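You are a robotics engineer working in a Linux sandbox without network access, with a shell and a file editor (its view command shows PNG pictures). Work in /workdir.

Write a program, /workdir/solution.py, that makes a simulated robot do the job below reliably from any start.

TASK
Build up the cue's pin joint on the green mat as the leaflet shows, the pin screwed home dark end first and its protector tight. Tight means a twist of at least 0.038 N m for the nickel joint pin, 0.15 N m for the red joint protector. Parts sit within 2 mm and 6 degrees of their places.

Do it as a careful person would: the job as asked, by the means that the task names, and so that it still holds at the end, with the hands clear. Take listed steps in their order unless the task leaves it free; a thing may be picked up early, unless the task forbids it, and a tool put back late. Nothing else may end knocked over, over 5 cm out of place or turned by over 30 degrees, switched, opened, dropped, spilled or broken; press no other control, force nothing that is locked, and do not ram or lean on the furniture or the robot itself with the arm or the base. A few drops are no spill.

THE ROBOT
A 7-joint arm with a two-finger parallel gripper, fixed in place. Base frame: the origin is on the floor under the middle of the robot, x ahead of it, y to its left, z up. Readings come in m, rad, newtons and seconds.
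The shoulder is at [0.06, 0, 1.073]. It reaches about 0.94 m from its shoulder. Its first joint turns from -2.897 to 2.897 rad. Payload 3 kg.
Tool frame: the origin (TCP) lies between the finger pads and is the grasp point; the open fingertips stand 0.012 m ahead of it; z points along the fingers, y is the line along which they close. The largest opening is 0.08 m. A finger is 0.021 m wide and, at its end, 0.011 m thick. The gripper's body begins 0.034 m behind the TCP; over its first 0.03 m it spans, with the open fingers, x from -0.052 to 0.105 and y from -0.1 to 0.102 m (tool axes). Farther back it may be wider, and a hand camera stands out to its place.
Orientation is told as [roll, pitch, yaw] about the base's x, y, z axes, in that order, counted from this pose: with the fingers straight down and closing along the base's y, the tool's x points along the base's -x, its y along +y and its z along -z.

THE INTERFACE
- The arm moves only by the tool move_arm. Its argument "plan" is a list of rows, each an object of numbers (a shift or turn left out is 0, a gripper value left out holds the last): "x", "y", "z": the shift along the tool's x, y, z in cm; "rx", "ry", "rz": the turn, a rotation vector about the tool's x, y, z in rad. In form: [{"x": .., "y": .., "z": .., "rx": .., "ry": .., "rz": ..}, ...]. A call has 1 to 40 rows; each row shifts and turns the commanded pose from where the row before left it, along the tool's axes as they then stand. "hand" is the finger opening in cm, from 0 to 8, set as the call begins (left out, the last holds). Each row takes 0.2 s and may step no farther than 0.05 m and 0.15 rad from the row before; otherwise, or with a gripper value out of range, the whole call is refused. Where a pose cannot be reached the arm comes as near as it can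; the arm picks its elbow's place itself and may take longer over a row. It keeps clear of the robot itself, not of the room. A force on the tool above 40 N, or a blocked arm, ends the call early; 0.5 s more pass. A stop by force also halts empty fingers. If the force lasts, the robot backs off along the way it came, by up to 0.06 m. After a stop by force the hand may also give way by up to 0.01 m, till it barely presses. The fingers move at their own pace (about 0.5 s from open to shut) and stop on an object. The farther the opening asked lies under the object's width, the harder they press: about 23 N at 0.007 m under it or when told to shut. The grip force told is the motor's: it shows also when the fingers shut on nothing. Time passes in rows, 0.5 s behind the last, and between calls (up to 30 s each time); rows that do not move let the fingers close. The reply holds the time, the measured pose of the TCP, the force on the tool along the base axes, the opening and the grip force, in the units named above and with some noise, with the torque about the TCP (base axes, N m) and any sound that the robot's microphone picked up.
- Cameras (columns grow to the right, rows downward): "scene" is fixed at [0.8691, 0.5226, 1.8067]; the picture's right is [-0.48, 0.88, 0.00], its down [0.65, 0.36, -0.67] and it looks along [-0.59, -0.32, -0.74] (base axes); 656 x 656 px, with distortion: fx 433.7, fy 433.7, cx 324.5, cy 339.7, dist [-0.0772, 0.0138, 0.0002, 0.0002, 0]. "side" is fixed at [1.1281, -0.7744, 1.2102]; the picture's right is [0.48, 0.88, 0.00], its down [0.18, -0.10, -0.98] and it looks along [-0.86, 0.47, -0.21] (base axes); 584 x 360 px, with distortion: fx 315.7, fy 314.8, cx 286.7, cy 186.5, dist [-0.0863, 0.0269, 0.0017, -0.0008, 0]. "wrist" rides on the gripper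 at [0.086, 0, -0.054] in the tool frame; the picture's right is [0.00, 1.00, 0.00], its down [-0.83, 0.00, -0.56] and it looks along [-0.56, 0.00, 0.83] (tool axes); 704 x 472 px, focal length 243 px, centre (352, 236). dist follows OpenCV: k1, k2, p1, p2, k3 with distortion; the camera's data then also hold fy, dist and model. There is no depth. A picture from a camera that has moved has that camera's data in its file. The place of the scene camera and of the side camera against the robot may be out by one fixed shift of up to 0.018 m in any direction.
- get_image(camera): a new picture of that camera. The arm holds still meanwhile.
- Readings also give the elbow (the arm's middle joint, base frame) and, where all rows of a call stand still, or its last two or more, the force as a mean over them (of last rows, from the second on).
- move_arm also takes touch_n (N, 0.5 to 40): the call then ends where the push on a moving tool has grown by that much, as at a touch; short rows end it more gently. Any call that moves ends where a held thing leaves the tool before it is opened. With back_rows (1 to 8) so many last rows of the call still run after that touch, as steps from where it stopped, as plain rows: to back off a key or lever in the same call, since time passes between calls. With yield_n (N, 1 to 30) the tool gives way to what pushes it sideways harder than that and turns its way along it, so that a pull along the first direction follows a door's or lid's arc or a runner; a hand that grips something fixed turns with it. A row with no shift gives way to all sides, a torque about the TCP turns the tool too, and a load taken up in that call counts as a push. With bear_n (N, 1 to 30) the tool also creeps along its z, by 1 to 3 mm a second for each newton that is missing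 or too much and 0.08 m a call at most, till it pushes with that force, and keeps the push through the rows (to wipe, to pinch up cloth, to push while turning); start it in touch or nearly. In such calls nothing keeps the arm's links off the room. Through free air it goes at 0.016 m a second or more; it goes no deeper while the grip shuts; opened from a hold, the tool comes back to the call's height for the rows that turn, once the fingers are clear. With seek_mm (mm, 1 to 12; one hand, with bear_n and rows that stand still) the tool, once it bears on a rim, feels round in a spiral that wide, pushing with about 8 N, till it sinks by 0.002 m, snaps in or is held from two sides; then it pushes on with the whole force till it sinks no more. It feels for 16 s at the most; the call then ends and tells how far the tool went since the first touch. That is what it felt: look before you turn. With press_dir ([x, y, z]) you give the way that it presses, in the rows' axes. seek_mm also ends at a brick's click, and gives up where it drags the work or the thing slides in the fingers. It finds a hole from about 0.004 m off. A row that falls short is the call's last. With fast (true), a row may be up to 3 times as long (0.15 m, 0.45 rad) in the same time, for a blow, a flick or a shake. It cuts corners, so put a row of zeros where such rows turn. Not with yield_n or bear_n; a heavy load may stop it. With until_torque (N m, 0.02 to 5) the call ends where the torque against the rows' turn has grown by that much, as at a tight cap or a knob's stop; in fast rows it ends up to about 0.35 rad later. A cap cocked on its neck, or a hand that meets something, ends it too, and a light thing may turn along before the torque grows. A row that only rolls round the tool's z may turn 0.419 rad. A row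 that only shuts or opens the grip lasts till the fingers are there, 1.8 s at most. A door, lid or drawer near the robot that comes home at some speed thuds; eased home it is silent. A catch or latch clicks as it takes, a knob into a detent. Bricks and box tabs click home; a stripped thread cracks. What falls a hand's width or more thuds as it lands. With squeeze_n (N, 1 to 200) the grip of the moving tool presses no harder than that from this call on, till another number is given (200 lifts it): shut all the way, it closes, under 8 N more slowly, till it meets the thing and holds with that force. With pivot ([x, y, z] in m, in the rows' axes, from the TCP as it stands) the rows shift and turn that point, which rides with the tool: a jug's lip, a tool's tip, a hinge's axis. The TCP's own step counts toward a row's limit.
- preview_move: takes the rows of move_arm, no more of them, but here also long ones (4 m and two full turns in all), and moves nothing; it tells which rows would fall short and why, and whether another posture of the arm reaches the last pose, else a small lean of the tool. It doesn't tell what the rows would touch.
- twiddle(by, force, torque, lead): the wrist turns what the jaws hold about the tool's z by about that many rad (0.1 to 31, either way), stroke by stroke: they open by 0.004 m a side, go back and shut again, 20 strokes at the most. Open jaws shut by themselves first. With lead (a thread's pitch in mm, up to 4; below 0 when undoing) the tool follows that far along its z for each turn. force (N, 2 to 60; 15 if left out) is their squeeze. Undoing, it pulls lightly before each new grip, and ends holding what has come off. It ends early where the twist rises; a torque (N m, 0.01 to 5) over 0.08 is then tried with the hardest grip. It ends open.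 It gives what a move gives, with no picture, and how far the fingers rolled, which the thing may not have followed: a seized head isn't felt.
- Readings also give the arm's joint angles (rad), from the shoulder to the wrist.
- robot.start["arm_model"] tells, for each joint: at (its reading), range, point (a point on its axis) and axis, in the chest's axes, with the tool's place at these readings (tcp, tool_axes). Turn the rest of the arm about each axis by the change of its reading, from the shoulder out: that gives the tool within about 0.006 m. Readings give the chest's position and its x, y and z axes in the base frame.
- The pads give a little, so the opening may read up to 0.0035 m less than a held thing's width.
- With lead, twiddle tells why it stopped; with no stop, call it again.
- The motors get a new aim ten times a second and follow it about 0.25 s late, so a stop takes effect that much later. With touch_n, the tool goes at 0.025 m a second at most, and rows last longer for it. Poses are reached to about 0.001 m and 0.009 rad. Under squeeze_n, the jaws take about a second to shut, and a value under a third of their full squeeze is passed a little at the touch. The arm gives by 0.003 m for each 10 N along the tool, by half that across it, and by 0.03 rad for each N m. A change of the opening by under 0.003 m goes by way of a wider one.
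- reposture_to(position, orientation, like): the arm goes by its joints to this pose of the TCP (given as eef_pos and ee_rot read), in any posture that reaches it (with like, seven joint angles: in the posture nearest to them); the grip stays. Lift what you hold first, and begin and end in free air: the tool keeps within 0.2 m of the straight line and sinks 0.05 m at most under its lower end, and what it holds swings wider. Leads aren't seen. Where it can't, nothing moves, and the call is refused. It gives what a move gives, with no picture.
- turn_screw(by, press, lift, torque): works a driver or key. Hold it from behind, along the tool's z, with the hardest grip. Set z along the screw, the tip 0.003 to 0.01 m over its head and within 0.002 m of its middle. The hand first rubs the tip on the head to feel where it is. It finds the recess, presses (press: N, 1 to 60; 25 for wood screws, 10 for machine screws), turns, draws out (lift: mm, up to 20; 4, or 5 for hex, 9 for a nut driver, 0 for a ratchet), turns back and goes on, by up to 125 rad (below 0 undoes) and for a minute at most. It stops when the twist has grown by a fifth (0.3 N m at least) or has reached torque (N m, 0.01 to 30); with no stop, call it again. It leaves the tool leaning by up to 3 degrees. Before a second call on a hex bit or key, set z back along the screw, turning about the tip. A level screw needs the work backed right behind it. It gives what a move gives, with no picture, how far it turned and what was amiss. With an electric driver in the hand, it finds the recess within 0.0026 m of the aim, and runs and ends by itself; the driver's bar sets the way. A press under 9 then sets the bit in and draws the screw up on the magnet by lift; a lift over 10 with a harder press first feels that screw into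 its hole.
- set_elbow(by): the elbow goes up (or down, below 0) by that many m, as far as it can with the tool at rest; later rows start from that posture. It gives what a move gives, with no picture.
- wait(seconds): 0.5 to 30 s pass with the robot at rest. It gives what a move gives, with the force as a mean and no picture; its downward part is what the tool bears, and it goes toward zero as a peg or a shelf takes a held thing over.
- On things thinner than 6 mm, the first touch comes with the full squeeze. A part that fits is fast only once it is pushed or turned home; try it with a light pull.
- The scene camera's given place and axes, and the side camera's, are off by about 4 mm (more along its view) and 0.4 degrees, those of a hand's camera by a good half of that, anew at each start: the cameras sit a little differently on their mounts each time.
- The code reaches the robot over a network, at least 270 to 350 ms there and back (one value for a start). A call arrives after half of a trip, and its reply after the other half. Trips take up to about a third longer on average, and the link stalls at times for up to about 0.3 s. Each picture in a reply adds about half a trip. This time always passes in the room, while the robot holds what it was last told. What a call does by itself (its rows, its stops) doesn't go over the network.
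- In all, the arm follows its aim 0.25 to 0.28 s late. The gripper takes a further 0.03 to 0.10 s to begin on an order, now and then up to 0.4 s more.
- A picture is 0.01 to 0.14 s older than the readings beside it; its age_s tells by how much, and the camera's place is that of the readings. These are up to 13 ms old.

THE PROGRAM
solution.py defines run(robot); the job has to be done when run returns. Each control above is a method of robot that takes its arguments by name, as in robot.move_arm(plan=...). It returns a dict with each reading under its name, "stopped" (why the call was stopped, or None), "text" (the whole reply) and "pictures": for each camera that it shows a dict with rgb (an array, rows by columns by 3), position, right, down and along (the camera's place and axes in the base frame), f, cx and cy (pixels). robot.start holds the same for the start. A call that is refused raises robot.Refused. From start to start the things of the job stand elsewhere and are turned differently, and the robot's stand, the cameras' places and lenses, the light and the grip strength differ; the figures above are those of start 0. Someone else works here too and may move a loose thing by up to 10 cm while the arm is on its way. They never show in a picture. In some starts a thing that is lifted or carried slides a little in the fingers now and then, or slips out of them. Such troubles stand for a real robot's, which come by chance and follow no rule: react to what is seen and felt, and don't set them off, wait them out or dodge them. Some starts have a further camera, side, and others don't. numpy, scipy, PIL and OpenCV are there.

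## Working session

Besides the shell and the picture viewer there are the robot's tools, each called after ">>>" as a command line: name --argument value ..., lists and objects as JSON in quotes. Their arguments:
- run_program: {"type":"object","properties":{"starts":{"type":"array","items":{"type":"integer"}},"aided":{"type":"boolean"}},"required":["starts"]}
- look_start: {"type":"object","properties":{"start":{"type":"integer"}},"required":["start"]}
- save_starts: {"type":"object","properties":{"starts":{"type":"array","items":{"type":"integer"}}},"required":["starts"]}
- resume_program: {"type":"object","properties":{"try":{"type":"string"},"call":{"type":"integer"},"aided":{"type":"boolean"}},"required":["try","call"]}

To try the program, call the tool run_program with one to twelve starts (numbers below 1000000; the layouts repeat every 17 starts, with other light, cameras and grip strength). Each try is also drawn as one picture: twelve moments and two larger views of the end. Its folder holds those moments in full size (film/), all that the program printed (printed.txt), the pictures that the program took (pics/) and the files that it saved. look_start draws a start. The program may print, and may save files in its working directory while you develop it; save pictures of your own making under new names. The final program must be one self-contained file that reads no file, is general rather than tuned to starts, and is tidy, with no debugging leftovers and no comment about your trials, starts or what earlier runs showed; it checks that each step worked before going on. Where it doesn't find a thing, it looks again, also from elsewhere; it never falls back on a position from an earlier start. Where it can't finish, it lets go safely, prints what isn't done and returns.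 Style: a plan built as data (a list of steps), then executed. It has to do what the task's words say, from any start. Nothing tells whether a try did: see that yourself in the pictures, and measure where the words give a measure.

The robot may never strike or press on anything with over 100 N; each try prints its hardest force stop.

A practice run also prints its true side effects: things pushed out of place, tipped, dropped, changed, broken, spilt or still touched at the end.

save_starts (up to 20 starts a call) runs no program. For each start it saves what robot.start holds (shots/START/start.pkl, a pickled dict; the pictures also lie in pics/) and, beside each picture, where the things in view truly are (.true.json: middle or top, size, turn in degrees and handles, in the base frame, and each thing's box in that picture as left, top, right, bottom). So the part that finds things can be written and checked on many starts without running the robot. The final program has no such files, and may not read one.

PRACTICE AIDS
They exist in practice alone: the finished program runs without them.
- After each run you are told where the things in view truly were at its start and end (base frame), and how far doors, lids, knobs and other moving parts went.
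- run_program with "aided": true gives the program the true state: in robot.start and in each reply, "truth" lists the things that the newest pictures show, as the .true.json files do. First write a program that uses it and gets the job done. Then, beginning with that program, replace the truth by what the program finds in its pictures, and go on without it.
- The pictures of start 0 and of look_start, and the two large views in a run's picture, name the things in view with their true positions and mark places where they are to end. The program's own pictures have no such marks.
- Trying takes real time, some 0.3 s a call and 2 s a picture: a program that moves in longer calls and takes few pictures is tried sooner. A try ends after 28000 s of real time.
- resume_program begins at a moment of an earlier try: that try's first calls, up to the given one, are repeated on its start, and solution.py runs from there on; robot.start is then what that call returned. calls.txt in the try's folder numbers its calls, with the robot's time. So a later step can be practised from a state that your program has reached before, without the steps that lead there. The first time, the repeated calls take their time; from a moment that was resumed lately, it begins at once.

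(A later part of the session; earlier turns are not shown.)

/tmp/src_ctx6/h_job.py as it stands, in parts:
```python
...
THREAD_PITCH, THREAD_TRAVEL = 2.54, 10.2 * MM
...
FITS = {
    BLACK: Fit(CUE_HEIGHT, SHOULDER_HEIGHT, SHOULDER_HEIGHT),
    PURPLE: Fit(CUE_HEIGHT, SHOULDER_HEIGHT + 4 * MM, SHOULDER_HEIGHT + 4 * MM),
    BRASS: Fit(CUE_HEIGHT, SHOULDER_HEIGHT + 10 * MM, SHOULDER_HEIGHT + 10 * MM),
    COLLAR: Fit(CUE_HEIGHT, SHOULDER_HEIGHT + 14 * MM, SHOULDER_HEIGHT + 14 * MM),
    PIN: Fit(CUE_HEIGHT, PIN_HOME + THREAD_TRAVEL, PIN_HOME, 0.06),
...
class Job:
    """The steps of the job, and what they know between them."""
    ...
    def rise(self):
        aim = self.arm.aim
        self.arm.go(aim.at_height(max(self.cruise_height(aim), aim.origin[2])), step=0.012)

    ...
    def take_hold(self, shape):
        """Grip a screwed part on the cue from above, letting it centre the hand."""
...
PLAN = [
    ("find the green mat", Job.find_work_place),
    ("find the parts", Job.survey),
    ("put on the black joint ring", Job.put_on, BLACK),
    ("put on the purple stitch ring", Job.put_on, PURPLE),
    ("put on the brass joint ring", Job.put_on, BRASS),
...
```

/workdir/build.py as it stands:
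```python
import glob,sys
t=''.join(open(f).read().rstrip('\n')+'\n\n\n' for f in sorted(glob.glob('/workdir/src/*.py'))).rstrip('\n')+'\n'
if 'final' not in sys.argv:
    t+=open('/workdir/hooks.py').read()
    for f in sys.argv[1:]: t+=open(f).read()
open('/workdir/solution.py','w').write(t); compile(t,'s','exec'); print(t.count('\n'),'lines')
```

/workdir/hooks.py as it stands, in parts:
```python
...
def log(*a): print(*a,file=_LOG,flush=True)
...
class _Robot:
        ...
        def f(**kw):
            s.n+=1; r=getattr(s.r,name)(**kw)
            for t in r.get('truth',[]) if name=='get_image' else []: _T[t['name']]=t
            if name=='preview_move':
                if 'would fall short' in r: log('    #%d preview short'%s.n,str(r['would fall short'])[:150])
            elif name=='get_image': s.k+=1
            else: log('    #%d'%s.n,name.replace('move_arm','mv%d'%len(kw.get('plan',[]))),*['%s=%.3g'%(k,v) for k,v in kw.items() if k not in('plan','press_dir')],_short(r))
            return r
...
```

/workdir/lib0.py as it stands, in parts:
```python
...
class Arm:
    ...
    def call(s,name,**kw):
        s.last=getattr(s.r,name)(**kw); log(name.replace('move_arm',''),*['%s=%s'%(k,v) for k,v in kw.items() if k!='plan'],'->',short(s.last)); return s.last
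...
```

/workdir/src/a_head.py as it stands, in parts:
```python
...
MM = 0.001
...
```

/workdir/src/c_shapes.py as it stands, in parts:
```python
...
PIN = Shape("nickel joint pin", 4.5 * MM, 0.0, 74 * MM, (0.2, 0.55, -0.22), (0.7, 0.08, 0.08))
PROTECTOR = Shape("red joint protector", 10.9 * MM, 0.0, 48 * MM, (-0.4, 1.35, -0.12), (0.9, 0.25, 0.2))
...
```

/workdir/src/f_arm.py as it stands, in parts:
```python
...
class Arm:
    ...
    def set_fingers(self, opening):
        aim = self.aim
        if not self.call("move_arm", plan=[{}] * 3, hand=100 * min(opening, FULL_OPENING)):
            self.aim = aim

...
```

```bash
cd /workdir && grep -h -E "CURVE|twiddle|until_torque" runs/034_start9*/log.txt | cut -c1-420; cat > tq.py <<'EOF'


# dev only: torque against true angle
def _angle(j,sh):
    r=j.arm.robot.r.get_image(camera='wrist'); t=[t for t in r['truth'] if t['name']==sh.name]
    if t and not _J.get('shown'+sh.name): _J['shown'+sh.name]=1; log('TRUTH',t[0])
    return t[0].get('yaw') if t else None
def _M(j,n=8): return np.mean([j.arm.robot.r.wait(seconds=0.5)['torque'][2] for _ in range(n)])
def _curve(j,sh,way,n,limit=9,step=0.015):
    j.take_hold(sh); rb=j.arm.robot.r; out=[]; y0=j.arm.reading['ee_rot'][2]; y=y0
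    for k in range(n):
        M=_M(j); a=_angle(j,sh)
        out.append('%.0f:%.3f(%s)'%(1000*(y0-y),M,a))
        if M>limit: break
        y=rb.move_arm(plan=[{'rz':way*step},{},{}])['ee_rot'][2]
    j.arm.call('move_arm',plan=[{}]*3,hand=100*(2*sh.radius+16*MM)); out.append('open(%s)'%_angle(j,sh))
    j.arm.call('wait',seconds=10); out.append('later(%s)'%_angle(j,sh))
    log('CURVE',sh.name,way,*out); j.rise()
def _ang(j,sh): log('ANGLE',sh.name,_angle(j,sh))
def _tw(j,sh):
    j.take_hold(sh)
    for _ in range(3):
        s=j.arm.call("twiddle", by=15, force=15, torque=FITS[sh].torque, lead=THREAD_PITCH); log('TW',j.arm.reading['text'][-400:].replace('\n',' | '))
        if s: break
    _ang(j,sh); j.arm.set_fingers(2*sh.radius+16*MM); j.rise(); j.screw_height=FITS[sh].home
PLAN[2:]=[('put in the pin,',Job.put_on,PIN)]+[s for sh,lim in ((PIN,0.08),(PROTECTOR,0.3)) for s in [('put on the protector',Job.put_on,PROTECTOR)]*(sh is PROTECTOR)+[('screw',_tw,sh),
   ('c',_curve,sh,-1,14),('c',_curve,sh,1,36,lim),('c',_curve,sh,-1,14),('screw',_tw,sh),('c',_curve,sh,1,20,lim)]]
EOF
python build.py tq.py
```

```text
    #58 twiddle by=15 force=15 torque=0.06 lead=2.54 t202 p 289.4 752.9 855.1 r -0.00 0.00 -0.40 F 0.1 0.1 -0.2 M 0.03 w 15.7 g 0 fingers rolled: 14.992 | strokes: 6
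    #59 twiddle by=15 force=15 torque=0.06 lead=2.54 t254 p 290.4 753.4 848.9 r 0.00 0.00 3.01 F -0.2 0.1 -0.1 M -0.01 w 16.3 g 0 fingers rolled: 10.088 | strokes: 6 | stopped: the twist at the wrist rose to the torque asked for
    #72 twiddle by=15 force=15 torque=0.06 lead=2.54 t294 p 289.9 751.6 857.2 r 0.00 -0.00 1.90 F 0.0 -0.1 -0.2 M -0.01 w 15.4 g 0 fingers rolled: 0.035 | strokes: 2 | stopped: the twist at the wrist rose to the torque asked for
    #84 mv40 until_torque=0.06 t320 p 290.1 751.9 847.7 r 0.00 0.00 2.04 F 0.3 -0.5 0.2 M 0.00 w 8.3 g 28 stopped in row 3: the torque grew by the amount asked
CURVE nickel joint pin -1 -0.003 -0.022 -0.031 -0.021 -0.030 -0.029 -0.029 -0.030 -0.025 -0.018 -0.022 -0.008 -0.023 -0.013 -0.021 -0.013 -0.022 -0.008 -0.015 -0.016
    #132 twiddle by=15 force=15 torque=0.06 lead=2.54 t681 p 291.0 753.7 851.3 r 0.00 0.00 0.70 F -0.1 -0.3 0.2 M 0.05 w 16.7 g 0 fingers rolled: 1.309 | strokes: 3 | stopped: the twist at the wrist rose to the torque asked for
    #144 mv40 until_torque=0.06 t705 p 291.2 751.7 850.4 r 0.00 -0.00 2.03 F -0.2 0.8 -0.8 M 0.00 w 8.6 g 28 stopped in row 3: the torque grew by the amount asked
    #157 mv40 until_torque=0.06 t735 p 290.0 753.1 852.4 r 0.00 0.00 1.93 F -0.1 -0.6 -0.2 M -0.11 w 8.5 g 28 stopped in row 7: the torque grew by the amount asked
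CURVE nickel joint pin 1 0.002 0.066 0.063 0.010 0.026 0.027 0.016 0.023 0.029 0.036 0.022 0.038 0.056 0.034 0.024 0.015
    #237 twiddle by=15 force=15 torque=0.2 lead=2.54 t1182 p 289.9 753.6 851.5 r 0.01 -0.01 -0.37 F 0.1 -0.2 -0.2 M 0.00 w 34.3 g 0 fingers rolled: 14.992 | strokes: 6
    #238 twiddle by=15 force=15 torque=0.2 lead=2.54 t1237 p 290.8 752.7 848.1 r -0.00 0.00 1.60 F 0.4 0.0 0.1 M 0.00 w 34.1 g 0 fingers rolled: 10.559 | strokes: 6 | stopped: the twist at the wrist rose to the torque asked for
    #250 mv40 until_torque=0.2 t1263 p 289.4 753.8 846.3 r 0.00 -0.00 1.98 F 1.1 1.3 -1.2 M -0.03 w 20.8 g 28 stopped in row 6: the torque grew by the amount asked
CURVE red joint protector -1 -0.005 -0.039 -0.038 -0.038 -0.064 -0.056 -0.039 -0.053 -0.049 -0.025 -0.057 -0.051 -0.053 -0.045 -0.041 -0.042 -0.048 -0.033 -0.039 -0.022
    #298 twiddle by=15 force=15 torque=0.2 lead=2.54 t1623 p 290.1 753.1 849.1 r 0.00 0.00 1.40 F -0.0 -0.1 -0.1 M -0.02 w 34.7 g 0 fingers rolled: 0.384 | strokes: 2 | stopped: the twist at the wrist rose to the torque asked for
    #310 mv40 until_torque=0.2 t1649 p 289.8 753.1 847.7 r -0.00 0.00 1.98 F 0.5 -0.6 0.4 M 0.00 w 20.8 g 28 stopped in row 6: the torque grew by the amount asked
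CURVE red joint protector 1 -0.048 -0.018 0.006 0.027 0.040 0.129 0.163 0.107 0.062 0.128 0.127 0.200 0.239 0.355 0.377 0.340
    #63 twiddle by=15 force=15 torque=0.06 lead=2.54 t209 p 389.6 603.7 856.5 r 0.00 -0.00 -0.60 F 0.3 0.1 -0.1 M -0.01 w 16.4 g 0 fingers rolled: 14.992 | strokes: 6
    #64 twiddle by=15 force=15 torque=0.06 lead=2.54 t268 p 390.3 602.4 855.2 r -0.01 -0.01 1.91 F 0.1 0.1 -0.0 M -0.01 w 15.2 g 0 fingers rolled: 10.018 | strokes: 8 | stopped: the twist at the wrist rose to the torque asked for
    #76 mv40 until_torque=0.06 t293 p 391.1 602.4 846.1 r 0.00 -0.00 1.80 F 1.4 0.3 0.1 M 0.03 w 8.2 g 38 stopped in row 3: the torque grew by the amount asked
CURVE nickel joint pin -1 -0.004 -0.016 -0.022 -0.031 -0.023 -0.031 -0.023 -0.021 -0.009 -0.021 -0.021 -0.029 -0.021 -0.013 -0.014 -0.023 -0.020 -0.031 -0.019 -0.023
    #124 twiddle by=15 force=15 torque=0.06 lead=2.54 t646 p 390.8 602.5 848.8 r 0.00 -0.00 1.44 F -0.1 0.1 -0.0 M -0.02 w 15.3 g 0 fingers rolled: 0.14 | strokes: 2 | stopped: the twist at the wrist rose to the torque asked for
    #136 mv40 until_torque=0.06 t670 p 391.7 602.2 849.9 r 0.00 -0.00 1.84 F 0.1 -0.2 -0.1 M -0.07 w 8.1 g 39 stopped in row 3: the torque grew by the amount asked
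CURVE nickel joint pin 1 -0.008 0.038 0.045 0.073 0.074 0.064 0.065 0.060 0.049 0.058 0.047 0.042 0.041 0.036 0.024 0.024
    #205 twiddle by=15 force=15 torque=0.2 lead=2.54 t1066 p 390.7 602.6 853.1 r -0.00 0.00 -0.59 F 0.1 0.0 -0.2 M -0.01 w 34.3 g 0 fingers rolled: 14.992 | strokes: 6
    #206 twiddle by=15 force=15 torque=0.2 lead=2.54 t1119 p 390.9 602.7 851.2 r 0.00 0.00 1.30 F 0.1 -0.1 0.0 M 0.00 w 34.3 g 0 fingers rolled: 10.245 | strokes: 6 | stopped: the twist at the wrist rose to the torque asked for
    #218 mv40 until_torque=0.2 t1145 p 390.8 601.9 848.3 r 0.00 -0.00 1.83 F 0.0 -0.2 -0.1 M -0.04 w 21.2 g 39 stopped in row 3: the torque grew by the amount asked
CURVE red joint protector -1 -0.035 -0.063 -0.058 -0.051 -0.006 -0.031 -0.045 -0.051 -0.044 -0.002 -0.025 -0.042 -0.054 -0.042 -0.051 -0.038 -0.026 -0.028 -0.040 -0.030
    #266 twiddle by=15 force=15 torque=0.2 lead=2.54 t1499 p 390.3 601.4 847.9 r 0.00 -0.00 1.24 F -0.2 -0.1 -0.1 M -0.01 w 34.2 g 0 fingers rolled: 0.367 | strokes: 2 | stopped: the twist at the wrist rose to the torque asked for
    #278 mv40 until_torque=0.2 t1525 p 388.9 602.3 847.2 r 0.00 -0.00 1.78 F 0.3 -0.3 0.1 M -0.02 w 21.0 g 39 stopped in row 5: the torque grew by the amount asked
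CURVE red joint protector 1 0.025 0.008 0.006 0.000 -0.041 -0.029 -0.042 -0.038 0.028 0.057 0.170 0.210 0.137 0.152 0.110 0.205
1818 lines
```

>>> run_program --starts '[94,95,96]' --aided true

```text
start 94: the program ran to its end; ended at 2813 s after 1785 calls; force stops 0; side effects: none; picture: runs/035_start94/film.png
truly, at the start (base frame, m): black joint ring middle [0.136, 0.51, 0.742], turned -132.0 degrees; purple stitch ring middle [0.232, 0.664, 0.743], turned 151.0 degrees; brass joint ring middle [0.146, 0.665, 0.742], turned 147.0 degrees; cream joint collar middle [0.45, 0.667, 0.748], turned -84.0 degrees; nickel joint pin middle [0.39, 0.585, 0.788], turned -4.0 degrees; red joint protector middle [0.258, 0.508, 0.764], turned -90.0 degrees; white mailer right front ear middle [-0.138, 0.567, 0.741], turned to -0.0 degrees (shut 90.0, open 0.0); blue chalk box middle [0.04, 0.628, 0.751], turned 8.0 degrees; white mailer right inner wall middle [-0.062, 0.65, 0.741], turned to 0.0 degrees (shut 90.0, open 0.0); white mailer front wall middle [-0.245, 0.566, 0.741], turned to 0.0 degrees (shut 90.0, open 0.0); white mailer right wall top middle [-0.095, 0.65, 0.741], turned to 0.0 degrees (shut 90.0, open 0.0); white mailer right outer wall middle [-0.128, 0.65, 0.741], turned to -0.0 degrees (shut 90.0, open 0.0); white mailer middle [-0.245, 0.65, 0.741], turned 0.0 degrees; green tip tin middle [0.04, 0.723, 0.748], turned -6.0 degrees
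truly, at the end (base frame, m): purple stitch ring middle [0.232, 0.664, 0.743], turned 151.0 degrees; brass joint ring middle [0.146, 0.665, 0.742], turned 147.0 degrees; cream joint collar middle [0.45, 0.667, 0.748], turned -84.0 degrees; red joint protector middle [0.29, 0.753, 0.847], turned -83.0 degrees; pin joint leaflet middle [0.226, 0.932, 0.873], turned 18.0 degrees; joint parts board middle [0.31, 0.591, 0.755], turned -4.0 degrees; green tip tin middle [0.04, 0.723, 0.748], turned -6.0 degrees; blue chalk box middle [0.04, 0.628, 0.751], turned 8.0 degrees; screw-in bumper middle [0.61, 0.733, 0.875], turned 0.0 degrees; cream butt cap middle [0.61, 0.733, 0.872], turned 0.0 degrees; cracked sleeve middle [0.61, 0.733, 0.818], turned 0.0 degrees; white mailer right inner wall middle [-0.062, 0.65, 0.741], turned to 0.0 degrees (shut 90.0, open 0.0)
truly, parts that move: white mailer right front ear turns from 90 (shut) to 0 (open) degrees: -0 at the start, -0 to -0 on the way, -0 at the end; white mailer right inner wall turns from 90 (shut) to 0 (open) degrees: 0 at the start, 0 to 0 on the way, 0 at the end; white mailer front wall turns from 90 (shut) to 0 (open) degrees: 0 at the start, 0 to 0 on the way, 0 at the end; white mailer right wall top turns from 90 (shut) to 0 (open) degrees: 0 at the start, 0 to 0 on the way, 0 at the end; white mailer right outer wall turns from 90 (shut) to 0 (open) degrees: -0 at the start, -0 to -0 on the way, -0 at the end; white mailer right back ear turns from 90 (shut) to 0 (open) degrees: 0 at the start, 0 to 0 on the way, 0 at the end; white mailer right lid wing turns from 90 (shut) to 0 (open) degrees: 0 at the start, 0 to 0 on the way, 0 at the end
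The pin joint is built.

start 95: the program ran to its end; ended at 2642 s after 1708 calls; force stops 0; side effects: none; picture: runs/035_start95/film.png
truly, at the start (base frame, m): black joint ring middle [0.399, 0.508, 0.742], turned 83.0 degrees; purple stitch ring middle [0.246, 0.399, 0.743], turned -17.0 degrees; brass joint ring middle [0.535, 0.514, 0.742], turned -35.0 degrees; cream joint collar middle [0.438, 0.519, 0.748], turned 102.0 degrees; nickel joint pin middle [0.471, 0.453, 0.788], turned 0.0 degrees; red joint protector middle [0.383, 0.382, 0.764], turned -133.0 degrees; joint parts board middle [0.39, 0.453, 0.755], turned 0.0 degrees; blue chalk box middle [0.14, 0.478, 0.751], turned 8.0 degrees; green tip tin middle [0.14, 0.573, 0.748], turned -6.0 degrees; pin joint leaflet middle [0.342, 0.814, 0.873], turned 2.0 degrees; white mailer right inner wall middle [0.038, 0.5, 0.741], turned to 0.0 degrees (shut 90.0, open 0.0)
truly, at the end (base frame, m): black joint ring middle [0.399, 0.508, 0.742], turned 83.0 degrees; brass joint ring middle [0.535, 0.514, 0.742], turned -35.0 degrees; cream joint collar middle [0.438, 0.519, 0.748], turned 102.0 degrees; red joint protector middle [0.39, 0.603, 0.847], turned -125.0 degrees; joint parts board middle [0.39, 0.453, 0.755], turned 0.0 degrees; pin joint leaflet middle [0.342, 0.814, 0.873], turned 2.0 degrees; green tip tin middle [0.14, 0.573, 0.748], turned -6.0 degrees; screw-in bumper middle [0.71, 0.583, 0.875], turned 0.0 degrees; cream butt cap middle [0.71, 0.583, 0.872], turned 0.0 degrees; blue chalk box middle [0.14, 0.478, 0.751], turned 8.0 degrees; cracked sleeve middle [0.71, 0.583, 0.818], turned 0.0 degrees; white mailer right inner wall middle [0.038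, 0.5, 0.741], turned to 0.0 degrees (shut 90.0, open 0.0)
truly, parts that move: white mailer right inner wall turns from 90 (shut) to 0 (open) degrees: 0 at the start, 0 to 0 on the way, 0 at the end; white mailer right outer wall turns from 90 (shut) to 0 (open) degrees: -0 at the start, -0 to -0 on the way, -0 at the end; white mailer right front ear turns from 90 (shut) to 0 (open) degrees: -0 at the start, -0 to -0 on the way, -0 at the end; white mailer right back ear turns from 90 (shut) to 0 (open) degrees: 0 at the start, 0 to 0 on the way, 0 at the end; white mailer right wall top turns from 90 (shut) to 0 (open) degrees: 0 at the start, 0 to 0 on the way, 0 at the end; white mailer right lid wing turns from 90 (shut) to 0 (open) degrees: 0 at the start, 0 to 0 on the way, 0 at the end
The pin joint is built.

start 96: the program ran to its end; ended at 2798 s after 1876 calls; force stops 0; side effects: none; picture: runs/035_start96/film.png
truly, at the start (base frame, m): brass joint ring middle [0.218, 0.548, 0.742], turned -174.0 degrees; cream joint collar middle [0.274, 0.682, 0.748], turned 35.0 degrees; nickel joint pin middle [0.321, 0.603, 0.788], turned 0.0 degrees; red joint protector middle [0.328, 0.724, 0.764], turned 166.0 degrees
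truly, at the end (base frame, m): purple stitch ring middle [0.166, 0.678, 0.743], turned 95.0 degrees; cream joint collar middle [0.274, 0.682, 0.748], turned 35.0 degrees; red joint protector middle [0.24, 0.753, 0.847], turned 135.0 degrees; pin joint leaflet middle [0.192, 0.928, 0.873], turned -5.0 degrees; joint parts board middle [0.24, 0.603, 0.755], turned 0.0 degrees; green tip tin middle [-0.01, 0.723, 0.748], turned -6.0 degrees; blue chalk box middle [-0.01, 0.628, 0.751], turned 8.0 degrees; cracked sleeve middle [0.56, 0.733, 0.818], turned 0.0 degrees; white mailer right inner wall middle [-0.112, 0.65, 0.741], turned to 0.0 degrees (shut 90.0, open 0.0); white mailer right wall top middle [-0.145, 0.65, 0.741], turned to 0.0 degrees (shut 90.0, open 0.0)
truly, parts that move: white mailer right inner wall turns from 90 (shut) to 0 (open) degrees: 0 at the start, 0 to 0 on the way, 0 at the end; white mailer right wall top turns from 90 (shut) to 0 (open) degrees: 0 at the start, 0 to 0 on the way, 0 at the end; white mailer right outer wall turns from 90 (shut) to 0 (open) degrees: -0 at the start, -0 to -0 on the way, -0 at the end; white mailer right front ear turns from 90 (shut) to 0 (open) degrees: -0 at the start, -0 to -0 on the way, -0 at the end; white mailer right back ear turns from 90 (shut) to 0 (open) degrees: 0 at the start, 0 to 0 on the way, 0 at the end; white mailer right lid wing turns from 90 (shut) to 0 (open) degrees: 0 at the start, 0 to 0 on the way, 0 at the end
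The pin joint is built.
```

```bash
cd /workdir && for s in 94 95 96; do echo == $s; grep -h -E "CURVE|twiddle|ANGLE|TRUTH" runs/035_start$s/log.txt | cut -c1-900; done; grep -h TW runs/035_start94/log.txt | head -3
```

```text
== 94
    #58 twiddle by=15 force=15 torque=0.06 lead=2.54 t204 p 290.1 752.2 854.6 r 0.00 0.00 -0.40 F -0.1 0.0 -0.2 M -0.01 w 15.4 g 0 fingers rolled: 14.992 | strokes: 6
    #59 twiddle by=15 force=15 torque=0.06 lead=2.54 t258 p 289.3 752.7 850.5 r -0.00 -0.00 2.73 F -0.3 -0.0 -0.1 M 0.00 w 16.5 g 0 fingers rolled: 10.28 | strokes: 6 | stopped: the twist at the wrist rose to the torque asked for
TRUTH {'name': 'nickel joint pin', 'centre': [0.29, 0.753, 0.822], 'size': [0.009, 0.009, 0.076], 'yaw': 12.0, 'tilt': 0, 'foot_top_z': [0.784, 0.86]}
ANGLE nickel joint pin 12.0
CURVE nickel joint pin -1 0:-0.006(12.0) -15:-0.037(12.0) -32:-0.041(13.0) -43:-0.044(14.0) -57:-0.028(15.0) -75:-0.019(15.0) -86:-0.028(16.0) -103:-0.022(17.0) -121:-0.020(17.0) -130:-0.043(18.0) -151:-0.034(19.0) -163:-0.045(20.0) -182:-0.028(21.0) -194:-0.029(21.0) open(22.0) later(22.0)
CURVE nickel joint pin 1 0:0.025(22.0) 14:0.013(21.0) 28:0.027(21.0) 43:0.030(20.0) 55:0.036(19.0) 71:0.026(18.0) 88:0.041(17.0) 101:0.054(17.0) 118:0.036(16.0) 135:0.035(15.0) 145:0.035(14.0) 164:0.043(13.0) 174:0.036(13.0) 195:0.029(12.0) 206:0.022(11.0) 221:0.045(11.0) 242:0.024(11.0) 248:0.037(11.0) 268:0.025(11.0) 284:0.025(11.0) 294:0.024(11.0) 315:0.009(11.0) 326:0.019(11.0) 347:0.006(11.0) 356:0.009(11.0) 374:-0.005(11.0) 386:0.002(11.0) 400:-0.001(11.0) 414:0.049(11.0) 433:0.022(11.0) 445:0.029(11.0) 461:0.028(11.0) 479:0.024(11.0) 491:0.021(11.0) 509:0.013(11.0) 520:0.028(11.0) open(11.0) later(11.0)
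CURVE nickel joint pin -1 0:-0.026(11.0) -18:-0.029(12.0) -24:-0.044(12.0) -46:-0.039(13.0) -59:-0.045(14.0) -76:-0.032(15.0) -93:-0.045(16.0) -104:-0.018(16.0) -121:-0.022(17.0) -137:-0.020(18.0) -143:-0.045(19.0) -165:-0.013(20.0) -184:-0.029(20.0) -193:-0.026(21.0) open(22.0) later(22.0)
    #87 twiddle by=15 force=15 torque=0.06 lead=2.54 t1201 p 288.6 754.0 848.4 r 0.00 -0.01 2.04 F 0.2 -0.0 -0.2 M 0.02 w 15.6 g 0 fingers rolled: 0.733 | strokes: 2 | stopped: the twist at the wrist rose to the torque asked for
ANGLE nickel joint pin 15.0
CURVE nickel joint pin 1 0:0.007(15.0) 20:0.021(14.0) 27:0.028(14.0) 48:0.021(13.0) 59:0.022(12.0) 77:0.030(11.0) 89:0.021(11.0) 109:0.021(11.0) 119:0.025(11.0) 140:0.025(11.0) 151:0.015(11.0) 164:0.041(11.0) 177:0.026(11.0) 195:0.033(11.0) 213:0.036(11.0) 225:0.035(11.0) 243:0.030(11.0) 257:0.038(11.0) 269:0.021(11.0) 282:0.034(11.0) open(11.0) later(11.0)
    #128 twiddle by=15 force=15 torque=0.2 lead=2.54 t1619 p 290.2 751.5 852.8 r 0.01 -0.00 -0.38 F 0.2 0.2 -0.1 M -0.01 w 34.5 g 0 fingers rolled: 14.992 | strokes: 6
    #129 twiddle by=15 force=15 torque=0.2 lead=2.54 t1680 p 290.4 752.4 847.3 r 0.00 -0.01 2.54 F 0.0 -0.2 0.1 M 0.00 w 34.2 g 0 fingers rolled: 10.088 | strokes: 7 | stopped: the twist at the wrist rose to the torque asked for
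TRUTH {'name': 'red joint protector', 'centre': [0.29, 0.753, 0.847], 'size': [0.022, 0.022, 0.048], 'yaw': -76.0, 'tilt': 0, 'foot_top_z': [0.823, 0.871]}
ANGLE red joint protector -76.0
CURVE red joint protector -1 0:-0.021(-76.0) -14:0.022(-76.0) -26:-0.019(-75.0) -46:-0.048(-74.0) -61:-0.037(-73.0) -77:-0.046(-72.0) -89:-0.015(-71.0) -105:-0.045(-70.0) -121:-0.033(-69.0) -130:-0.022(-69.0) -148:-0.035(-68.0) -165:-0.039(-67.0) -181:-0.039(-66.0) -193:-0.048(-65.0) open(-64.0) later(-64.0)
CURVE red joint protector 1 0:-0.007(-64.0) 12:0.026(-65.0) 29:0.044(-66.0) 42:0.041(-67.0) 58:0.049(-67.0) 73:0.030(-68.0) 89:0.043(-69.0) 105:0.051(-70.0) 115:0.066(-71.0) 131:0.060(-72.0) 147:0.023(-72.0) 164:0.045(-73.0) 177:0.059(-74.0) 192:0.051(-75.0) 211:0.036(-76.0) 223:0.061(-77.0) 234:0.053(-77.0) 252:0.061(-78.0) 269:0.046(-79.0) 281:0.134(-80.0) 293:0.174(-80.0) 304:0.194(-80.0) 325:0.162(-80.0) 337:0.175(-80.0) 350:0.171(-80.0) 371:0.144(-80.0) 385:0.101(-80.0) 398:0.106(-80.0) 413:0.084(-80.0) 431:0.054(-80.0) 448:-0.040(-80.0) 460:0.016(-80.0) 470:0.096(-80.0) 488:0.113(-80.0) 504:0.152(-80.0) 516:0.043(-80.0) open(-80.0) later(-80.0)
CURVE red joint protector -1 0:-0.069(-79.0) -19:-0.045(-78.0) -36:-0.048(-77.0) -50:-0.038(-76.0) -61:-0.073(-75.0) -80:-0.026(-75.0) -96:-0.062(-74.0) -108:-0.066(-73.0) -125:-0.049(-72.0) -143:-0.022(-71.0) -152:-0.059(-70.0) -168:-0.062(-69.0) -185:-0.044(-68.0) -198:-0.041(-67.0) open(-66.0) later(-66.0)
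    #157 twiddle by=15 force=15 torque=0.2 lead=2.54 t2625 p 290.6 752.7 849.6 r 0.00 0.00 0.89 F -0.1 0.0 -0.2 M -0.01 w 34.1 g 0 fingers rolled: 0.855 | strokes: 2 | stopped: the twist at the wrist rose to the torque asked for
ANGLE red joint protector -78.0
CURVE red joint protector 1 0:-0.014(-78.0) 2:0.041(-78.0) 25:0.038(-80.0) 34:0.070(-80.0) 46:0.056(-80.0) 65:0.046(-81.0) 78:0.150(-81.0) 94:0.126(-82.0) 108:0.104(-82.0) 121:0.168(-82.0) 135:0.135(-83.0) 142:0.371(-83.0) open(-83.0) later(-83.0)
== 95
    #61 twiddle by=15 force=15 torque=0.06 lead=2.54 t206 p 390.4 602.4 852.8 r -0.00 0.01 -0.61 F 0.1 0.1 0.0 M 0.00 w 16.5 g 0 fingers rolled: 14.992 | strokes: 6
    #62 twiddle by=15 force=15 torque=0.06 lead=2.54 t257 p 390.6 601.9 848.3 r 0.00 -0.00 1.85 F 0.0 -0.1 0.3 M 0.00 w 16.3 g 0 fingers rolled: 10.123 | strokes: 6 | stopped: the twist at the wrist rose to the torque asked for
TRUTH {'name': 'nickel joint pin', 'centre': [0.39, 0.603, 0.822], 'size': [0.009, 0.009, 0.076], 'yaw': 17.0, 'tilt': 0, 'foot_top_z': [0.784, 0.86]}
ANGLE nickel joint pin 17.0
CURVE nickel joint pin -1 0:-0.018(17.0) -16:-0.020(18.0) -30:-0.016(19.0) -46:-0.023(20.0) -57:-0.019(20.0) -75:-0.020(21.0) -86:-0.025(22.0) -104:-0.029(23.0) -122:-0.010(24.0) -133:-0.019(25.0) -146:0.000(25.0) -164:-0.008(26.0) -181:-0.019(27.0) -198:-0.002(28.0) open(29.0) later(29.0)
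CURVE nickel joint pin 1 0:0.000(29.0) 11:0.009(28.0) 28:0.011(27.0) 40:0.013(26.0) 59:0.015(25.0) 69:0.021(25.0) 88:0.029(24.0) 99:0.022(23.0) 116:0.013(22.0) 129:0.020(22.0) 144:0.020(21.0) 160:0.021(20.0) 172:0.019(19.0) 187:0.022(18.0) 207:0.038(17.0) 221:0.037(17.0) 239:0.012(16.0) 247:0.035(15.0) 260:0.039(15.0) 282:0.019(13.0) 296:0.038(13.0) 314:0.029(12.0) 320:0.040(12.0) 339:0.036(11.0) 355:0.031(10.0) 366:0.035(9.0) 386:0.035(8.0) 399:0.049(8.0) 415:0.052(8.0) 427:0.041(8.0) 444:0.025(8.0) 461:0.026(8.0) 476:0.033(8.0) 490:0.030(8.0) 507:0.037(8.0) 517:0.001(8.0) open(8.0) later(8.0)
CURVE nickel joint pin -1 0:0.014(8.0) -11:-0.023(9.0) -24:-0.035(9.0) -46:-0.017(10.0) -54:-0.026(11.0) -74:-0.017(12.0) -87:-0.019(12.0) -99:-0.033(13.0) -117:-0.016(14.0) -135:-0.031(14.0) -145:-0.020(15.0) -164:-0.022(16.0) -174:-0.026(16.0) -193:-0.006(17.0) open(18.0) later(18.0)
    #90 twiddle by=15 force=15 torque=0.06 lead=2.54 t1175 p 390.1 603.7 849.5 r 0.00 -0.00 1.47 F -0.1 0.1 0.1 M 0.01 w 15.3 g 0 fingers rolled: 0.227 | strokes: 2 | stopped: the twist at the wrist rose to the torque asked for
ANGLE nickel joint pin 8.0
CURVE nickel joint pin 1 0:-0.009(8.0) 14:0.070(8.0) 24:0.075(8.0) 44:0.033(8.0) 54:0.034(8.0) 72:0.036(8.0) 89:0.024(8.0) 100:-0.004(8.0) 116:0.058(8.0) 133:0.034(8.0) 144:0.056(8.0) 165:0.022(8.0) 181:0.003(8.0) 193:-0.015(8.0) 207:-0.020(8.0) 223:-0.022(8.0) 239:-0.045(8.0) 253:0.016(8.0) 268:0.011(8.0) 279:0.036(8.0) open(8.0) later(8.0)
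    #132 twiddle by=15 force=15 torque=0.2 lead=2.54 t1588 p 389.8 602.6 853.3 r -0.01 0.00 -0.59 F 0.1 -0.1 -0.1 M 0.03 w 34.3 g 0 fingers rolled: 14.992 | strokes: 6
    #133 twiddle by=15 force=15 torque=0.2 lead=2.54 t1643 p 390.2 604.2 848.3 r 0.00 0.02 1.21 F 0.0 0.1 -0.1 M 0.01 w 34.5 g 0 fingers rolled: 10.612 | strokes: 6 | stopped: the twist at the wrist rose to the torque asked for
TRUTH {'name': 'red joint protector', 'centre': [0.39, 0.603, 0.847], 'size': [0.022, 0.022, 0.048], 'yaw': -118.0, 'tilt': 0, 'foot_top_z': [0.823, 0.871]}
ANGLE red joint protector -118.0
CURVE red joint protector -1 0:0.006(-119.0) -10:-0.058(-118.0) -27:-0.045(-117.0) -41:-0.056(-116.0) -57:-0.053(-115.0) -71:-0.061(-114.0) -88:-0.051(-114.0) -107:-0.022(-113.0) -116:-0.051(-112.0) -135:-0.033(-111.0) -143:-0.045(-110.0) -162:-0.022(-109.0) -178:-0.037(-108.0) -189:-0.041(-108.0) open(-107.0) later(-107.0)
CURVE red joint protector 1 0:0.018(-107.0) 12:0.021(-108.0) 30:0.051(-108.0) 46:0.037(-109.0) 58:0.046(-110.0) 73:0.050(-111.0) 88:0.029(-112.0) 106:0.044(-113.0) 117:0.044(-113.0) 137:0.061(-115.0) 146:0.039(-115.0) 163:0.061(-116.0) 178:0.050(-117.0) 196:0.050(-118.0) 207:0.060(-119.0) 225:0.046(-120.0) 239:0.054(-120.0) 258:0.029(-121.0) 266:0.069(-122.0) 276:0.256(-122.0) 294:0.210(-123.0) 309:0.223(-124.0) 321:0.217(-125.0) 331:0.209(-125.0) 348:0.097(-125.0) 362:0.139(-125.0) 377:0.389(-125.0) open(-125.0) later(-125.0)
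CURVE red joint protector -1 0:0.015(-125.0) -11:-0.066(-124.0) -26:-0.046(-123.0) -40:-0.053(-122.0) -51:-0.055(-122.0) -68:-0.048(-121.0) -83:-0.051(-120.0) -101:-0.042(-119.0) -113:-0.068(-118.0) -130:-0.029(-117.0) -147:-0.056(-116.0) -162:-0.039(-115.0) -175:-0.051(-115.0) -190:-0.036(-114.0) open(-113.0) later(-113.0)
    #161 twiddle by=15 force=15 torque=0.2 lead=2.54 t2447 p 389.8 603.7 849.9 r -0.00 -0.00 1.16 F 0.1 -0.0 -0.1 M 0.01 w 34.2 g 0 fingers rolled: 0.506 | strokes: 2 | stopped: the twist at the wrist rose to the torque asked for
ANGLE red joint protector -124.0
CURVE red joint protector 1 0:-0.020(-124.0) 8:0.046(-125.0) 21:0.027(-124.0) 39:-0.056(-124.0) 59:-0.030(-125.0) 65:0.061(-125.0) 74:0.124(-125.0) 94:0.025(-125.0) 113:-0.015(-125.0) 118:0.135(-125.0) 134:0.189(-125.0) 146:0.118(-125.0) 164:0.405(-125.0) open(-125.0) later(-125.0)
== 96
    #67 twiddle by=15 force=15 torque=0.06 lead=2.54 t220 p 239.8 753.3 850.1 r 0.00 0.01 -0.34 F 0.0 0.0 0.0 M 0.01 w 15.5 g 0 fingers rolled: 14.992 | strokes: 6
    #68 twiddle by=15 force=15 torque=0.06 lead=2.54 t272 p 240.4 753.0 844.6 r 0.00 -0.01 2.13 F -0.1 -0.0 0.0 M 0.02 w 15.6 g 0 fingers rolled: 9.669 | strokes: 6 | stopped: the twist at the wrist rose to the torque asked for
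TRUTH {'name': 'nickel joint pin', 'centre': [0.24, 0.753, 0.822], 'size': [0.009, 0.009, 0.076], 'yaw': 16.0, 'tilt': 0, 'foot_top_z': [0.784, 0.86]}
ANGLE nickel joint pin 16.0
CURVE nickel joint pin -1 0:0.001(16.0) -16:-0.006(17.0) -28:-0.028(17.0) -47:-0.020(18.0) -57:-0.034(19.0) -78:-0.014(20.0) -88:-0.019(21.0) -105:-0.006(22.0) -121:-0.035(22.0) -137:-0.014(23.0) -150:-0.020(24.0) -168:-0.020(25.0) -179:-0.016(26.0) -198:-0.024(27.0) open(27.0) later(27.0)
CURVE nickel joint pin 1 0:0.021(27.0) 11:0.011(27.0) 29:0.020(26.0) 42:0.029(25.0) 54:0.033(24.0) 71:0.020(23.0) 86:0.019(22.0) 104:0.021(21.0) 114:0.036(21.0) 132:0.020(20.0) 150:0.026(19.0) 161:0.020(18.0) 177:0.009(17.0) 190:0.035(17.0) 207:0.030(16.0) 218:0.026(15.0) 236:0.024(14.0) 251:0.019(14.0) 266:0.026(13.0) 284:0.019(12.0) 295:0.041(11.0) 314:0.015(11.0) 328:0.025(10.0) 341:0.035(9.0) 359:0.028(8.0) 372:0.011(8.0) 388:0.049(8.0) 399:0.036(8.0) 420:-0.000(8.0) 430:0.015(8.0) 447:0.015(8.0) 462:0.024(8.0) 473:0.019(8.0) 494:-0.005(8.0) 508:-0.009(8.0) 521:-0.003(8.0) open(8.0) later(8.0)
CURVE nickel joint pin -1 0:0.009(8.0) -21:-0.001(9.0) -27:-0.011(9.0) -39:-0.020(10.0) -61:-0.021(11.0) -70:0.001(11.0) -92:-0.011(12.0) -102:-0.005(13.0) -120:-0.007(13.0) -138:0.006(14.0) -151:-0.014(14.0) -164:-0.001(15.0) -180:0.011(16.0) -199:-0.002(17.0) open(17.0) later(17.0)
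    #96 twiddle by=15 force=15 torque=0.06 lead=2.54 t1166 p 241.1 752.6 848.3 r 0.00 -0.00 2.00 F -0.1 0.2 -0.1 M -0.04 w 15.5 g 0 fingers rolled: 0.017 | strokes: 2 | stopped: the twist at the wrist rose to the torque asked for
ANGLE nickel joint pin 12.0
CURVE nickel joint pin 1 0:-0.003(12.0) 16:0.010(11.0) 25:0.028(10.0) 45:0.010(10.0) 59:0.015(9.0) 77:0.012(8.0) 87:-0.014(8.0) 104:-0.025(8.0) 123:-0.034(8.0) 132:-0.001(8.0) 148:-0.007(8.0) 168:0.010(8.0) 177:0.022(8.0) 193:0.022(8.0) 210:0.026(8.0) 222:0.039(8.0) 240:0.031(8.0) 253:0.054(7.0) 269:0.045(8.0) 284:-0.001(8.0) open(8.0) later(8.0)
    #138 twiddle by=15 force=15 torque=0.2 lead=2.54 t1568 p 238.7 753.4 851.2 r 0.00 0.00 -0.33 F -0.3 -0.0 0.1 M 0.02 w 34.0 g 0 fingers rolled: 14.992 | strokes: 6
    #139 twiddle by=15 force=15 torque=0.2 lead=2.54 t1622 p 240.1 753.5 847.2 r 0.00 -0.02 1.90 F -0.1 0.3 0.1 M -0.03 w 33.6 g 0 fingers rolled: 9.896 | strokes: 6 | stopped: the twist at the wrist rose to the torque asked for
TRUTH {'name': 'red joint protector', 'centre': [0.24, 0.753, 0.847], 'size': [0.022, 0.022, 0.048], 'yaw': 138.0, 'tilt': 0, 'foot_top_z': [0.823, 0.871]}
ANGLE red joint protector 138.0
CURVE red joint protector -1 0:0.075(138.0) -11:-0.015(138.0) -23:-0.054(139.0) -39:-0.020(140.0) -58:-0.033(140.0) -68:-0.033(141.0) -86:-0.037(142.0) -100:-0.041(143.0) -117:-0.034(144.0) -129:-0.029(144.0) -145:-0.030(145.0) -164:-0.026(146.0) -175:-0.040(147.0) -192:-0.036(148.0) open(149.0) later(149.0)
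CURVE red joint protector 1 0:-0.003(149.0) 17:0.030(148.0) 39:0.026(146.0) 50:0.051(146.0) 60:0.059(145.0) 79:0.030(144.0) 92:0.050(143.0) 110:0.040(143.0) 125:0.049(142.0) 142:0.041(141.0) 151:0.058(140.0) 174:0.049(139.0) 184:0.070(138.0) 201:0.041(137.0) 215:0.054(136.0) 227:0.056(136.0) 238:0.195(135.0) 251:0.118(135.0) 266:0.186(135.0) 282:0.133(135.0) 298:0.060(135.0) 316:0.042(135.0) 328:0.074(135.0) 337:0.073(135.0) 358:0.099(135.0) 374:0.015(135.0) 383:0.068(135.0) 404:0.000(135.0) 416:0.019(135.0) 431:0.103(135.0) 447:0.223(135.0) 465:0.133(135.0) 480:0.144(135.0) 492:0.013(136.0) 515:0.001(135.0) 525:0.088(135.0) open(135.0) later(135.0)
CURVE red joint protector -1 0:-0.014(135.0) -7:-0.056(136.0) -23:-0.057(137.0) -39:-0.022(138.0) -56:-0.071(139.0) -75:-0.041(140.0) -85:-0.056(140.0) -105:-0.036(142.0) -116:-0.050(142.0) -132:-0.043(143.0) -149:-0.045(144.0) -162:-0.007(145.0) -179:-0.018(146.0) -192:0.013(146.0) open(147.0) later(147.0)
    #167 twiddle by=15 force=15 torque=0.2 lead=2.54 t2519 p 240.1 753.3 848.5 r 0.00 -0.01 1.54 F 0.2 0.0 0.1 M -0.01 w 34.5 g 0 fingers rolled: 0.489 | strokes: 2 | stopped: the twist at the wrist rose to the torque asked for
ANGLE red joint protector 139.0
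CURVE red joint protector 1 0:0.079(138.0) 18:0.046(137.0) 33:0.053(136.0) 47:0.102(135.0) 53:0.186(135.0) 64:0.191(135.0) 76:0.149(135.0) 95:0.160(135.0) 109:0.221(135.0) 125:0.236(135.0) 140:0.269(135.0) 155:0.175(135.0) 174:0.177(135.0) 189:0.095(135.0) 204:0.263(135.0) 218:0.269(135.0) 232:0.220(135.0) 245:0.241(135.0) 263:0.201(135.0) 280:0.165(135.0) open(135.0) later(135.0)
TW 2, 0.8546] | ee_rot: [0.004, 0.004, -0.401] | ft_force: [-0.1, 0.1, -0.2] | mean force: [-0.06, 0.04, -0.18] | torque: [0.02, -0.01, -0.01] | grip_width: 0.0154 | grasp_force: 0.1 | joint angles: [1.292, 1.07, -0.031, 0.951, 0.037, 1.119, 1.66] | elbow: [0.1486, 0.3053, 1.1528] | chest position: [0.0011, 0.0001, 1.073] | chest axes: [[1.0, 0.0, 0.0], [0.0, 1.0, 0.0], [0.0, 0.0, 1.0]] | fingers rolled: 14.992 | strokes: 6
TW 0.8, -0.6] | mean force: [-0.29, -0.03, -0.14] | torque: [0.02, 0.02, 0.0] | grip_width: 0.0165 | grasp_force: 0.2 | joint angles: [1.051, 1.127, 0.431, 0.929, -0.419, 1.159, -1.304] | elbow: [0.189, 0.2927, 1.142] | chest position: [0.0011, 0.0001, 1.073] | chest axes: [[1.0, 0.0, 0.0], [0.0, 1.0, 0.0], [0.0, 0.0, 1.0]] | fingers rolled: 10.28 | strokes: 6 | stopped: the twist at the wrist rose to the torque asked for
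TW 0.3, 0.3] | mean force: [0.16, -0.04, -0.23] | torque: [0.01, 0.02, 0.02] | grip_width: 0.0156 | grasp_force: 0.1 | joint angles: [1.101, 1.112, 0.33, 0.929, -0.323, 1.143, -0.651] | elbow: [0.1791, 0.2958, 1.1414] | chest position: [0.0011, 0.0001, 1.073] | chest axes: [[1.0, 0.0, 0.0], [0.0, 1.0, 0.0], [0.0, 0.0, 1.0]] | fingers rolled: 0.733 | strokes: 2 | stopped: the twist at the wrist rose to the torque asked for
```

```bash
cd /workdir
cat > tq.py <<'EOF'


# dev only: torque against true angle
def _angle(j,sh):
    r=j.arm.robot.r.get_image(camera='wrist'); t=[t for t in r['truth'] if t['name']==sh.name]
    return t[0].get('yaw') if t else None
def _M(j,n=6): return np.mean([j.arm.robot.r.wait(seconds=0.5)['torque'][2] for _ in range(n)])
def _roll(j,sh,rz,n,T=None,**kw):
    rb=j.arm.robot.r; y0=rb.wait(seconds=0.5)['ee_rot'][2]
    if T: kw['until_torque']=T
    r=rb.move_arm(plan=[{'rz':rz}]*n,**kw); j.arm.reading=r; j.arm.aim=j.arm.pose
    st=[x for x in r['text'].split('\n') if x.startswith('stopped')]
    log('  ROLL %.3fx%d T=%s'%(rz,n,T),kw.get('back_rows',''),'net %.0f'%(1000*(y0-r['ee_rot'][2])),st[0][8:18] if st else 'no stop','M1 %.2f M %.3f'%(r['torque'][2],_M(j) if sh else 0),'yaw',sh and _angle(j,sh))
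    return r['stopped']
def _air(j):
    for T in (0.02,0.03,0.04,0.05,0.06):
        for w in (1,-1): _roll(j,None,w*0.005,40,T)
def _tw(j,sh):
    j.take_hold(sh)
    for _ in range(3):
        if j.arm.call("twiddle", by=15, force=15, torque=FITS[sh].torque, lead=THREAD_PITCH): break
    log('TWIDDLED',sh.name,_angle(j,sh)); j.arm.set_fingers(2*sh.radius+16*MM); j.rise(); j.screw_height=FITS[sh].home
def _lock(j,sh,T,Tb):
    j.take_hold(sh); log('GRIPPED',_angle(j,sh),'M %.3f'%_M(j),'g',j.arm.reading['grasp_force'])
    for rep,rz in enumerate((0.005,0.005,0.02,0.05)):
        log(' REP',rep)
        _roll(j,sh,rz,40,T); _roll(j,sh,rz,int(0.2/rz),T)
        _roll(j,sh,0.01,3)
        out=[]
        for k in range(10):
            r=j.arm.robot.r.move_arm(plan=[{'rz':-0.002},{}]); out.append('%.0f:%.3f(%s)'%(r['ee_rot'][2]*1000%1000,_M(j),_angle(j,sh) if k%2 else ''))
        log('  BACK',*out)
        _roll(j,sh,0.01,8)
        j.arm.call('move_arm',plan=[{}]*3,hand=100*(2*sh.radius+8*MM)); j.arm.call('move_arm',plan=[{}]*6,hand=0); log('  REGRIP',_angle(j,sh),'M %.3f'%_M(j))
        _roll(j,sh,-0.003,15,Tb); _roll(j,sh,-0.003,15,Tb)
    _roll(j,sh,0.02,20)
    j.arm.call('move_arm',plan=[{}]*3,hand=100*(2*sh.radius+16*MM)); log('OPEN',_angle(j,sh)); j.rise()
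PLAN[2:]=[('air',_air),('put in the pin,',Job.put_on,PIN),('s',_tw,PIN),('l',_lock,PIN,0.07,0.06),('put on the protector',Job.put_on,PROTECTOR),('s',_tw,PROTECTOR),('l',_lock,PROTECTOR,0.2,0.12)]
EOF
python build.py tq.py
```

```text
1829 lines
```

>>> run_program --starts '[94,95]' --aided true

```text
start 94: the program ran to its end; ended at 2167 s after 1273 calls; force stops 0; side effects: none; picture: runs/036_start94/film.png
truly, at the start (base frame, m): black joint ring middle [0.136, 0.51, 0.742], turned -132.0 degrees; purple stitch ring middle [0.232, 0.664, 0.743], turned 151.0 degrees; brass joint ring middle [0.146, 0.665, 0.742], turned 147.0 degrees; cream joint collar middle [0.45, 0.667, 0.748], turned -84.0 degrees; nickel joint pin middle [0.39, 0.585, 0.788], turned -4.0 degrees; red joint protector middle [0.258, 0.508, 0.764], turned -90.0 degrees; white mailer right front ear middle [-0.138, 0.567, 0.741], turned to -0.0 degrees (shut 90.0, open 0.0); blue chalk box middle [0.04, 0.628, 0.751], turned 8.0 degrees; white mailer right inner wall middle [-0.062, 0.65, 0.741], turned to 0.0 degrees (shut 90.0, open 0.0); white mailer front wall middle [-0.245, 0.566, 0.741], turned to 0.0 degrees (shut 90.0, open 0.0); white mailer right wall top middle [-0.095, 0.65, 0.741], turned to 0.0 degrees (shut 90.0, open 0.0); white mailer right outer wall middle [-0.128, 0.65, 0.741], turned to -0.0 degrees (shut 90.0, open 0.0); white mailer middle [-0.245, 0.65, 0.741], turned 0.0 degrees; green tip tin middle [0.04, 0.723, 0.748], turned -6.0 degrees
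truly, at the end (base frame, m): purple stitch ring middle [0.232, 0.664, 0.743], turned 151.0 degrees; cream joint collar middle [0.45, 0.667, 0.748], turned -84.0 degrees; red joint protector middle [0.29, 0.753, 0.847], turned -82.0 degrees; pin joint leaflet middle [0.226, 0.932, 0.873], turned 18.0 degrees; joint parts board middle [0.31, 0.591, 0.755], turned -4.0 degrees; green tip tin middle [0.04, 0.723, 0.748], turned -6.0 degrees; screw-in bumper middle [0.61, 0.733, 0.875], turned 0.0 degrees; blue chalk box middle [0.04, 0.628, 0.751], turned 8.0 degrees; cream butt cap middle [0.61, 0.733, 0.872], turned 0.0 degrees; black stitch ring middle [0.61, 0.733, 0.853], turned 0.0 degrees; cracked sleeve middle [0.61, 0.733, 0.818], turned 0.0 degrees; white mailer right inner wall middle [-0.062, 0.65, 0.741], turned to 0.0 degrees (shut 90.0, open 0.0)
truly, parts that move: white mailer right front ear turns from 90 (shut) to 0 (open) degrees: -0 at the start, -0 to -0 on the way, -0 at the end; white mailer right inner wall turns from 90 (shut) to 0 (open) degrees: 0 at the start, 0 to 0 on the way, 0 at the end; white mailer front wall turns from 90 (shut) to 0 (open) degrees: 0 at the start, 0 to 0 on the way, 0 at the end; white mailer right wall top turns from 90 (shut) to 0 (open) degrees: 0 at the start, 0 to 0 on the way, 0 at the end; white mailer right outer wall turns from 90 (shut) to 0 (open) degrees: -0 at the start, -0 to -0 on the way, -0 at the end; white mailer right back ear turns from 90 (shut) to 0 (open) degrees: 0 at the start, 0 to 0 on the way, 0 at the end; white mailer right lid wing turns from 90 (shut) to 0 (open) degrees: 0 at the start, 0 to 0 on the way, 0 at the end
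The pin joint is built.

start 95: the program ran to its end; ended at 2108 s after 1273 calls; force stops 0; side effects: none; picture: runs/036_start95/film.png
truly, at the start (base frame, m): black joint ring middle [0.399, 0.508, 0.742], turned 83.0 degrees; purple stitch ring middle [0.246, 0.399, 0.743], turned -17.0 degrees; brass joint ring middle [0.535, 0.514, 0.742], turned -35.0 degrees; cream joint collar middle [0.438, 0.519, 0.748], turned 102.0 degrees; nickel joint pin middle [0.471, 0.453, 0.788], turned 0.0 degrees; red joint protector middle [0.383, 0.382, 0.764], turned -133.0 degrees; joint parts board middle [0.39, 0.453, 0.755], turned 0.0 degrees; blue chalk box middle [0.14, 0.478, 0.751], turned 8.0 degrees; green tip tin middle [0.14, 0.573, 0.748], turned -6.0 degrees; pin joint leaflet middle [0.342, 0.814, 0.873], turned 2.0 degrees; white mailer right inner wall middle [0.038, 0.5, 0.741], turned to 0.0 degrees (shut 90.0, open 0.0)
truly, at the end (base frame, m): black joint ring middle [0.399, 0.508, 0.742], turned 83.0 degrees; brass joint ring middle [0.535, 0.514, 0.742], turned -35.0 degrees; cream joint collar middle [0.438, 0.519, 0.748], turned 102.0 degrees; red joint protector middle [0.39, 0.603, 0.847], turned -125.0 degrees; joint parts board middle [0.39, 0.453, 0.755], turned 0.0 degrees; pin joint leaflet middle [0.342, 0.814, 0.873], turned 2.0 degrees; green tip tin middle [0.14, 0.573, 0.748], turned -6.0 degrees; screw-in bumper middle [0.71, 0.583, 0.875], turned 0.0 degrees; blue chalk box middle [0.14, 0.478, 0.751], turned 8.0 degrees; cream butt cap middle [0.71, 0.583, 0.872], turned 0.0 degrees; red trim ring middle [0.71, 0.583, 0.858], turned 0.0 degrees; black stitch ring middle [0.71, 0.583, 0.853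], turned 0.0 degrees; cracked sleeve middle [0.71, 0.583, 0.818], turned 0.0 degrees; white mailer right inner wall middle [0.038, 0.5, 0.741], turned to 0.0 degrees (shut 90.0, open 0.0)
truly, parts that move: white mailer right inner wall turns from 90 (shut) to 0 (open) degrees: 0 at the start, 0 to 0 on the way, 0 at the end; white mailer right outer wall turns from 90 (shut) to 0 (open) degrees: -0 at the start, -0 to -0 on the way, -0 at the end; white mailer right front ear turns from 90 (shut) to 0 (open) degrees: -0 at the start, -0 to -0 on the way, -0 at the end; white mailer right back ear turns from 90 (shut) to 0 (open) degrees: 0 at the start, 0 to 0 on the way, 0 at the end; white mailer right wall top turns from 90 (shut) to 0 (open) degrees: 0 at the start, 0 to 0 on the way, 0 at the end; white mailer right lid wing turns from 90 (shut) to 0 (open) degrees: 0 at the start, 0 to 0 on the way, 0 at the end
The pin joint is built.
```

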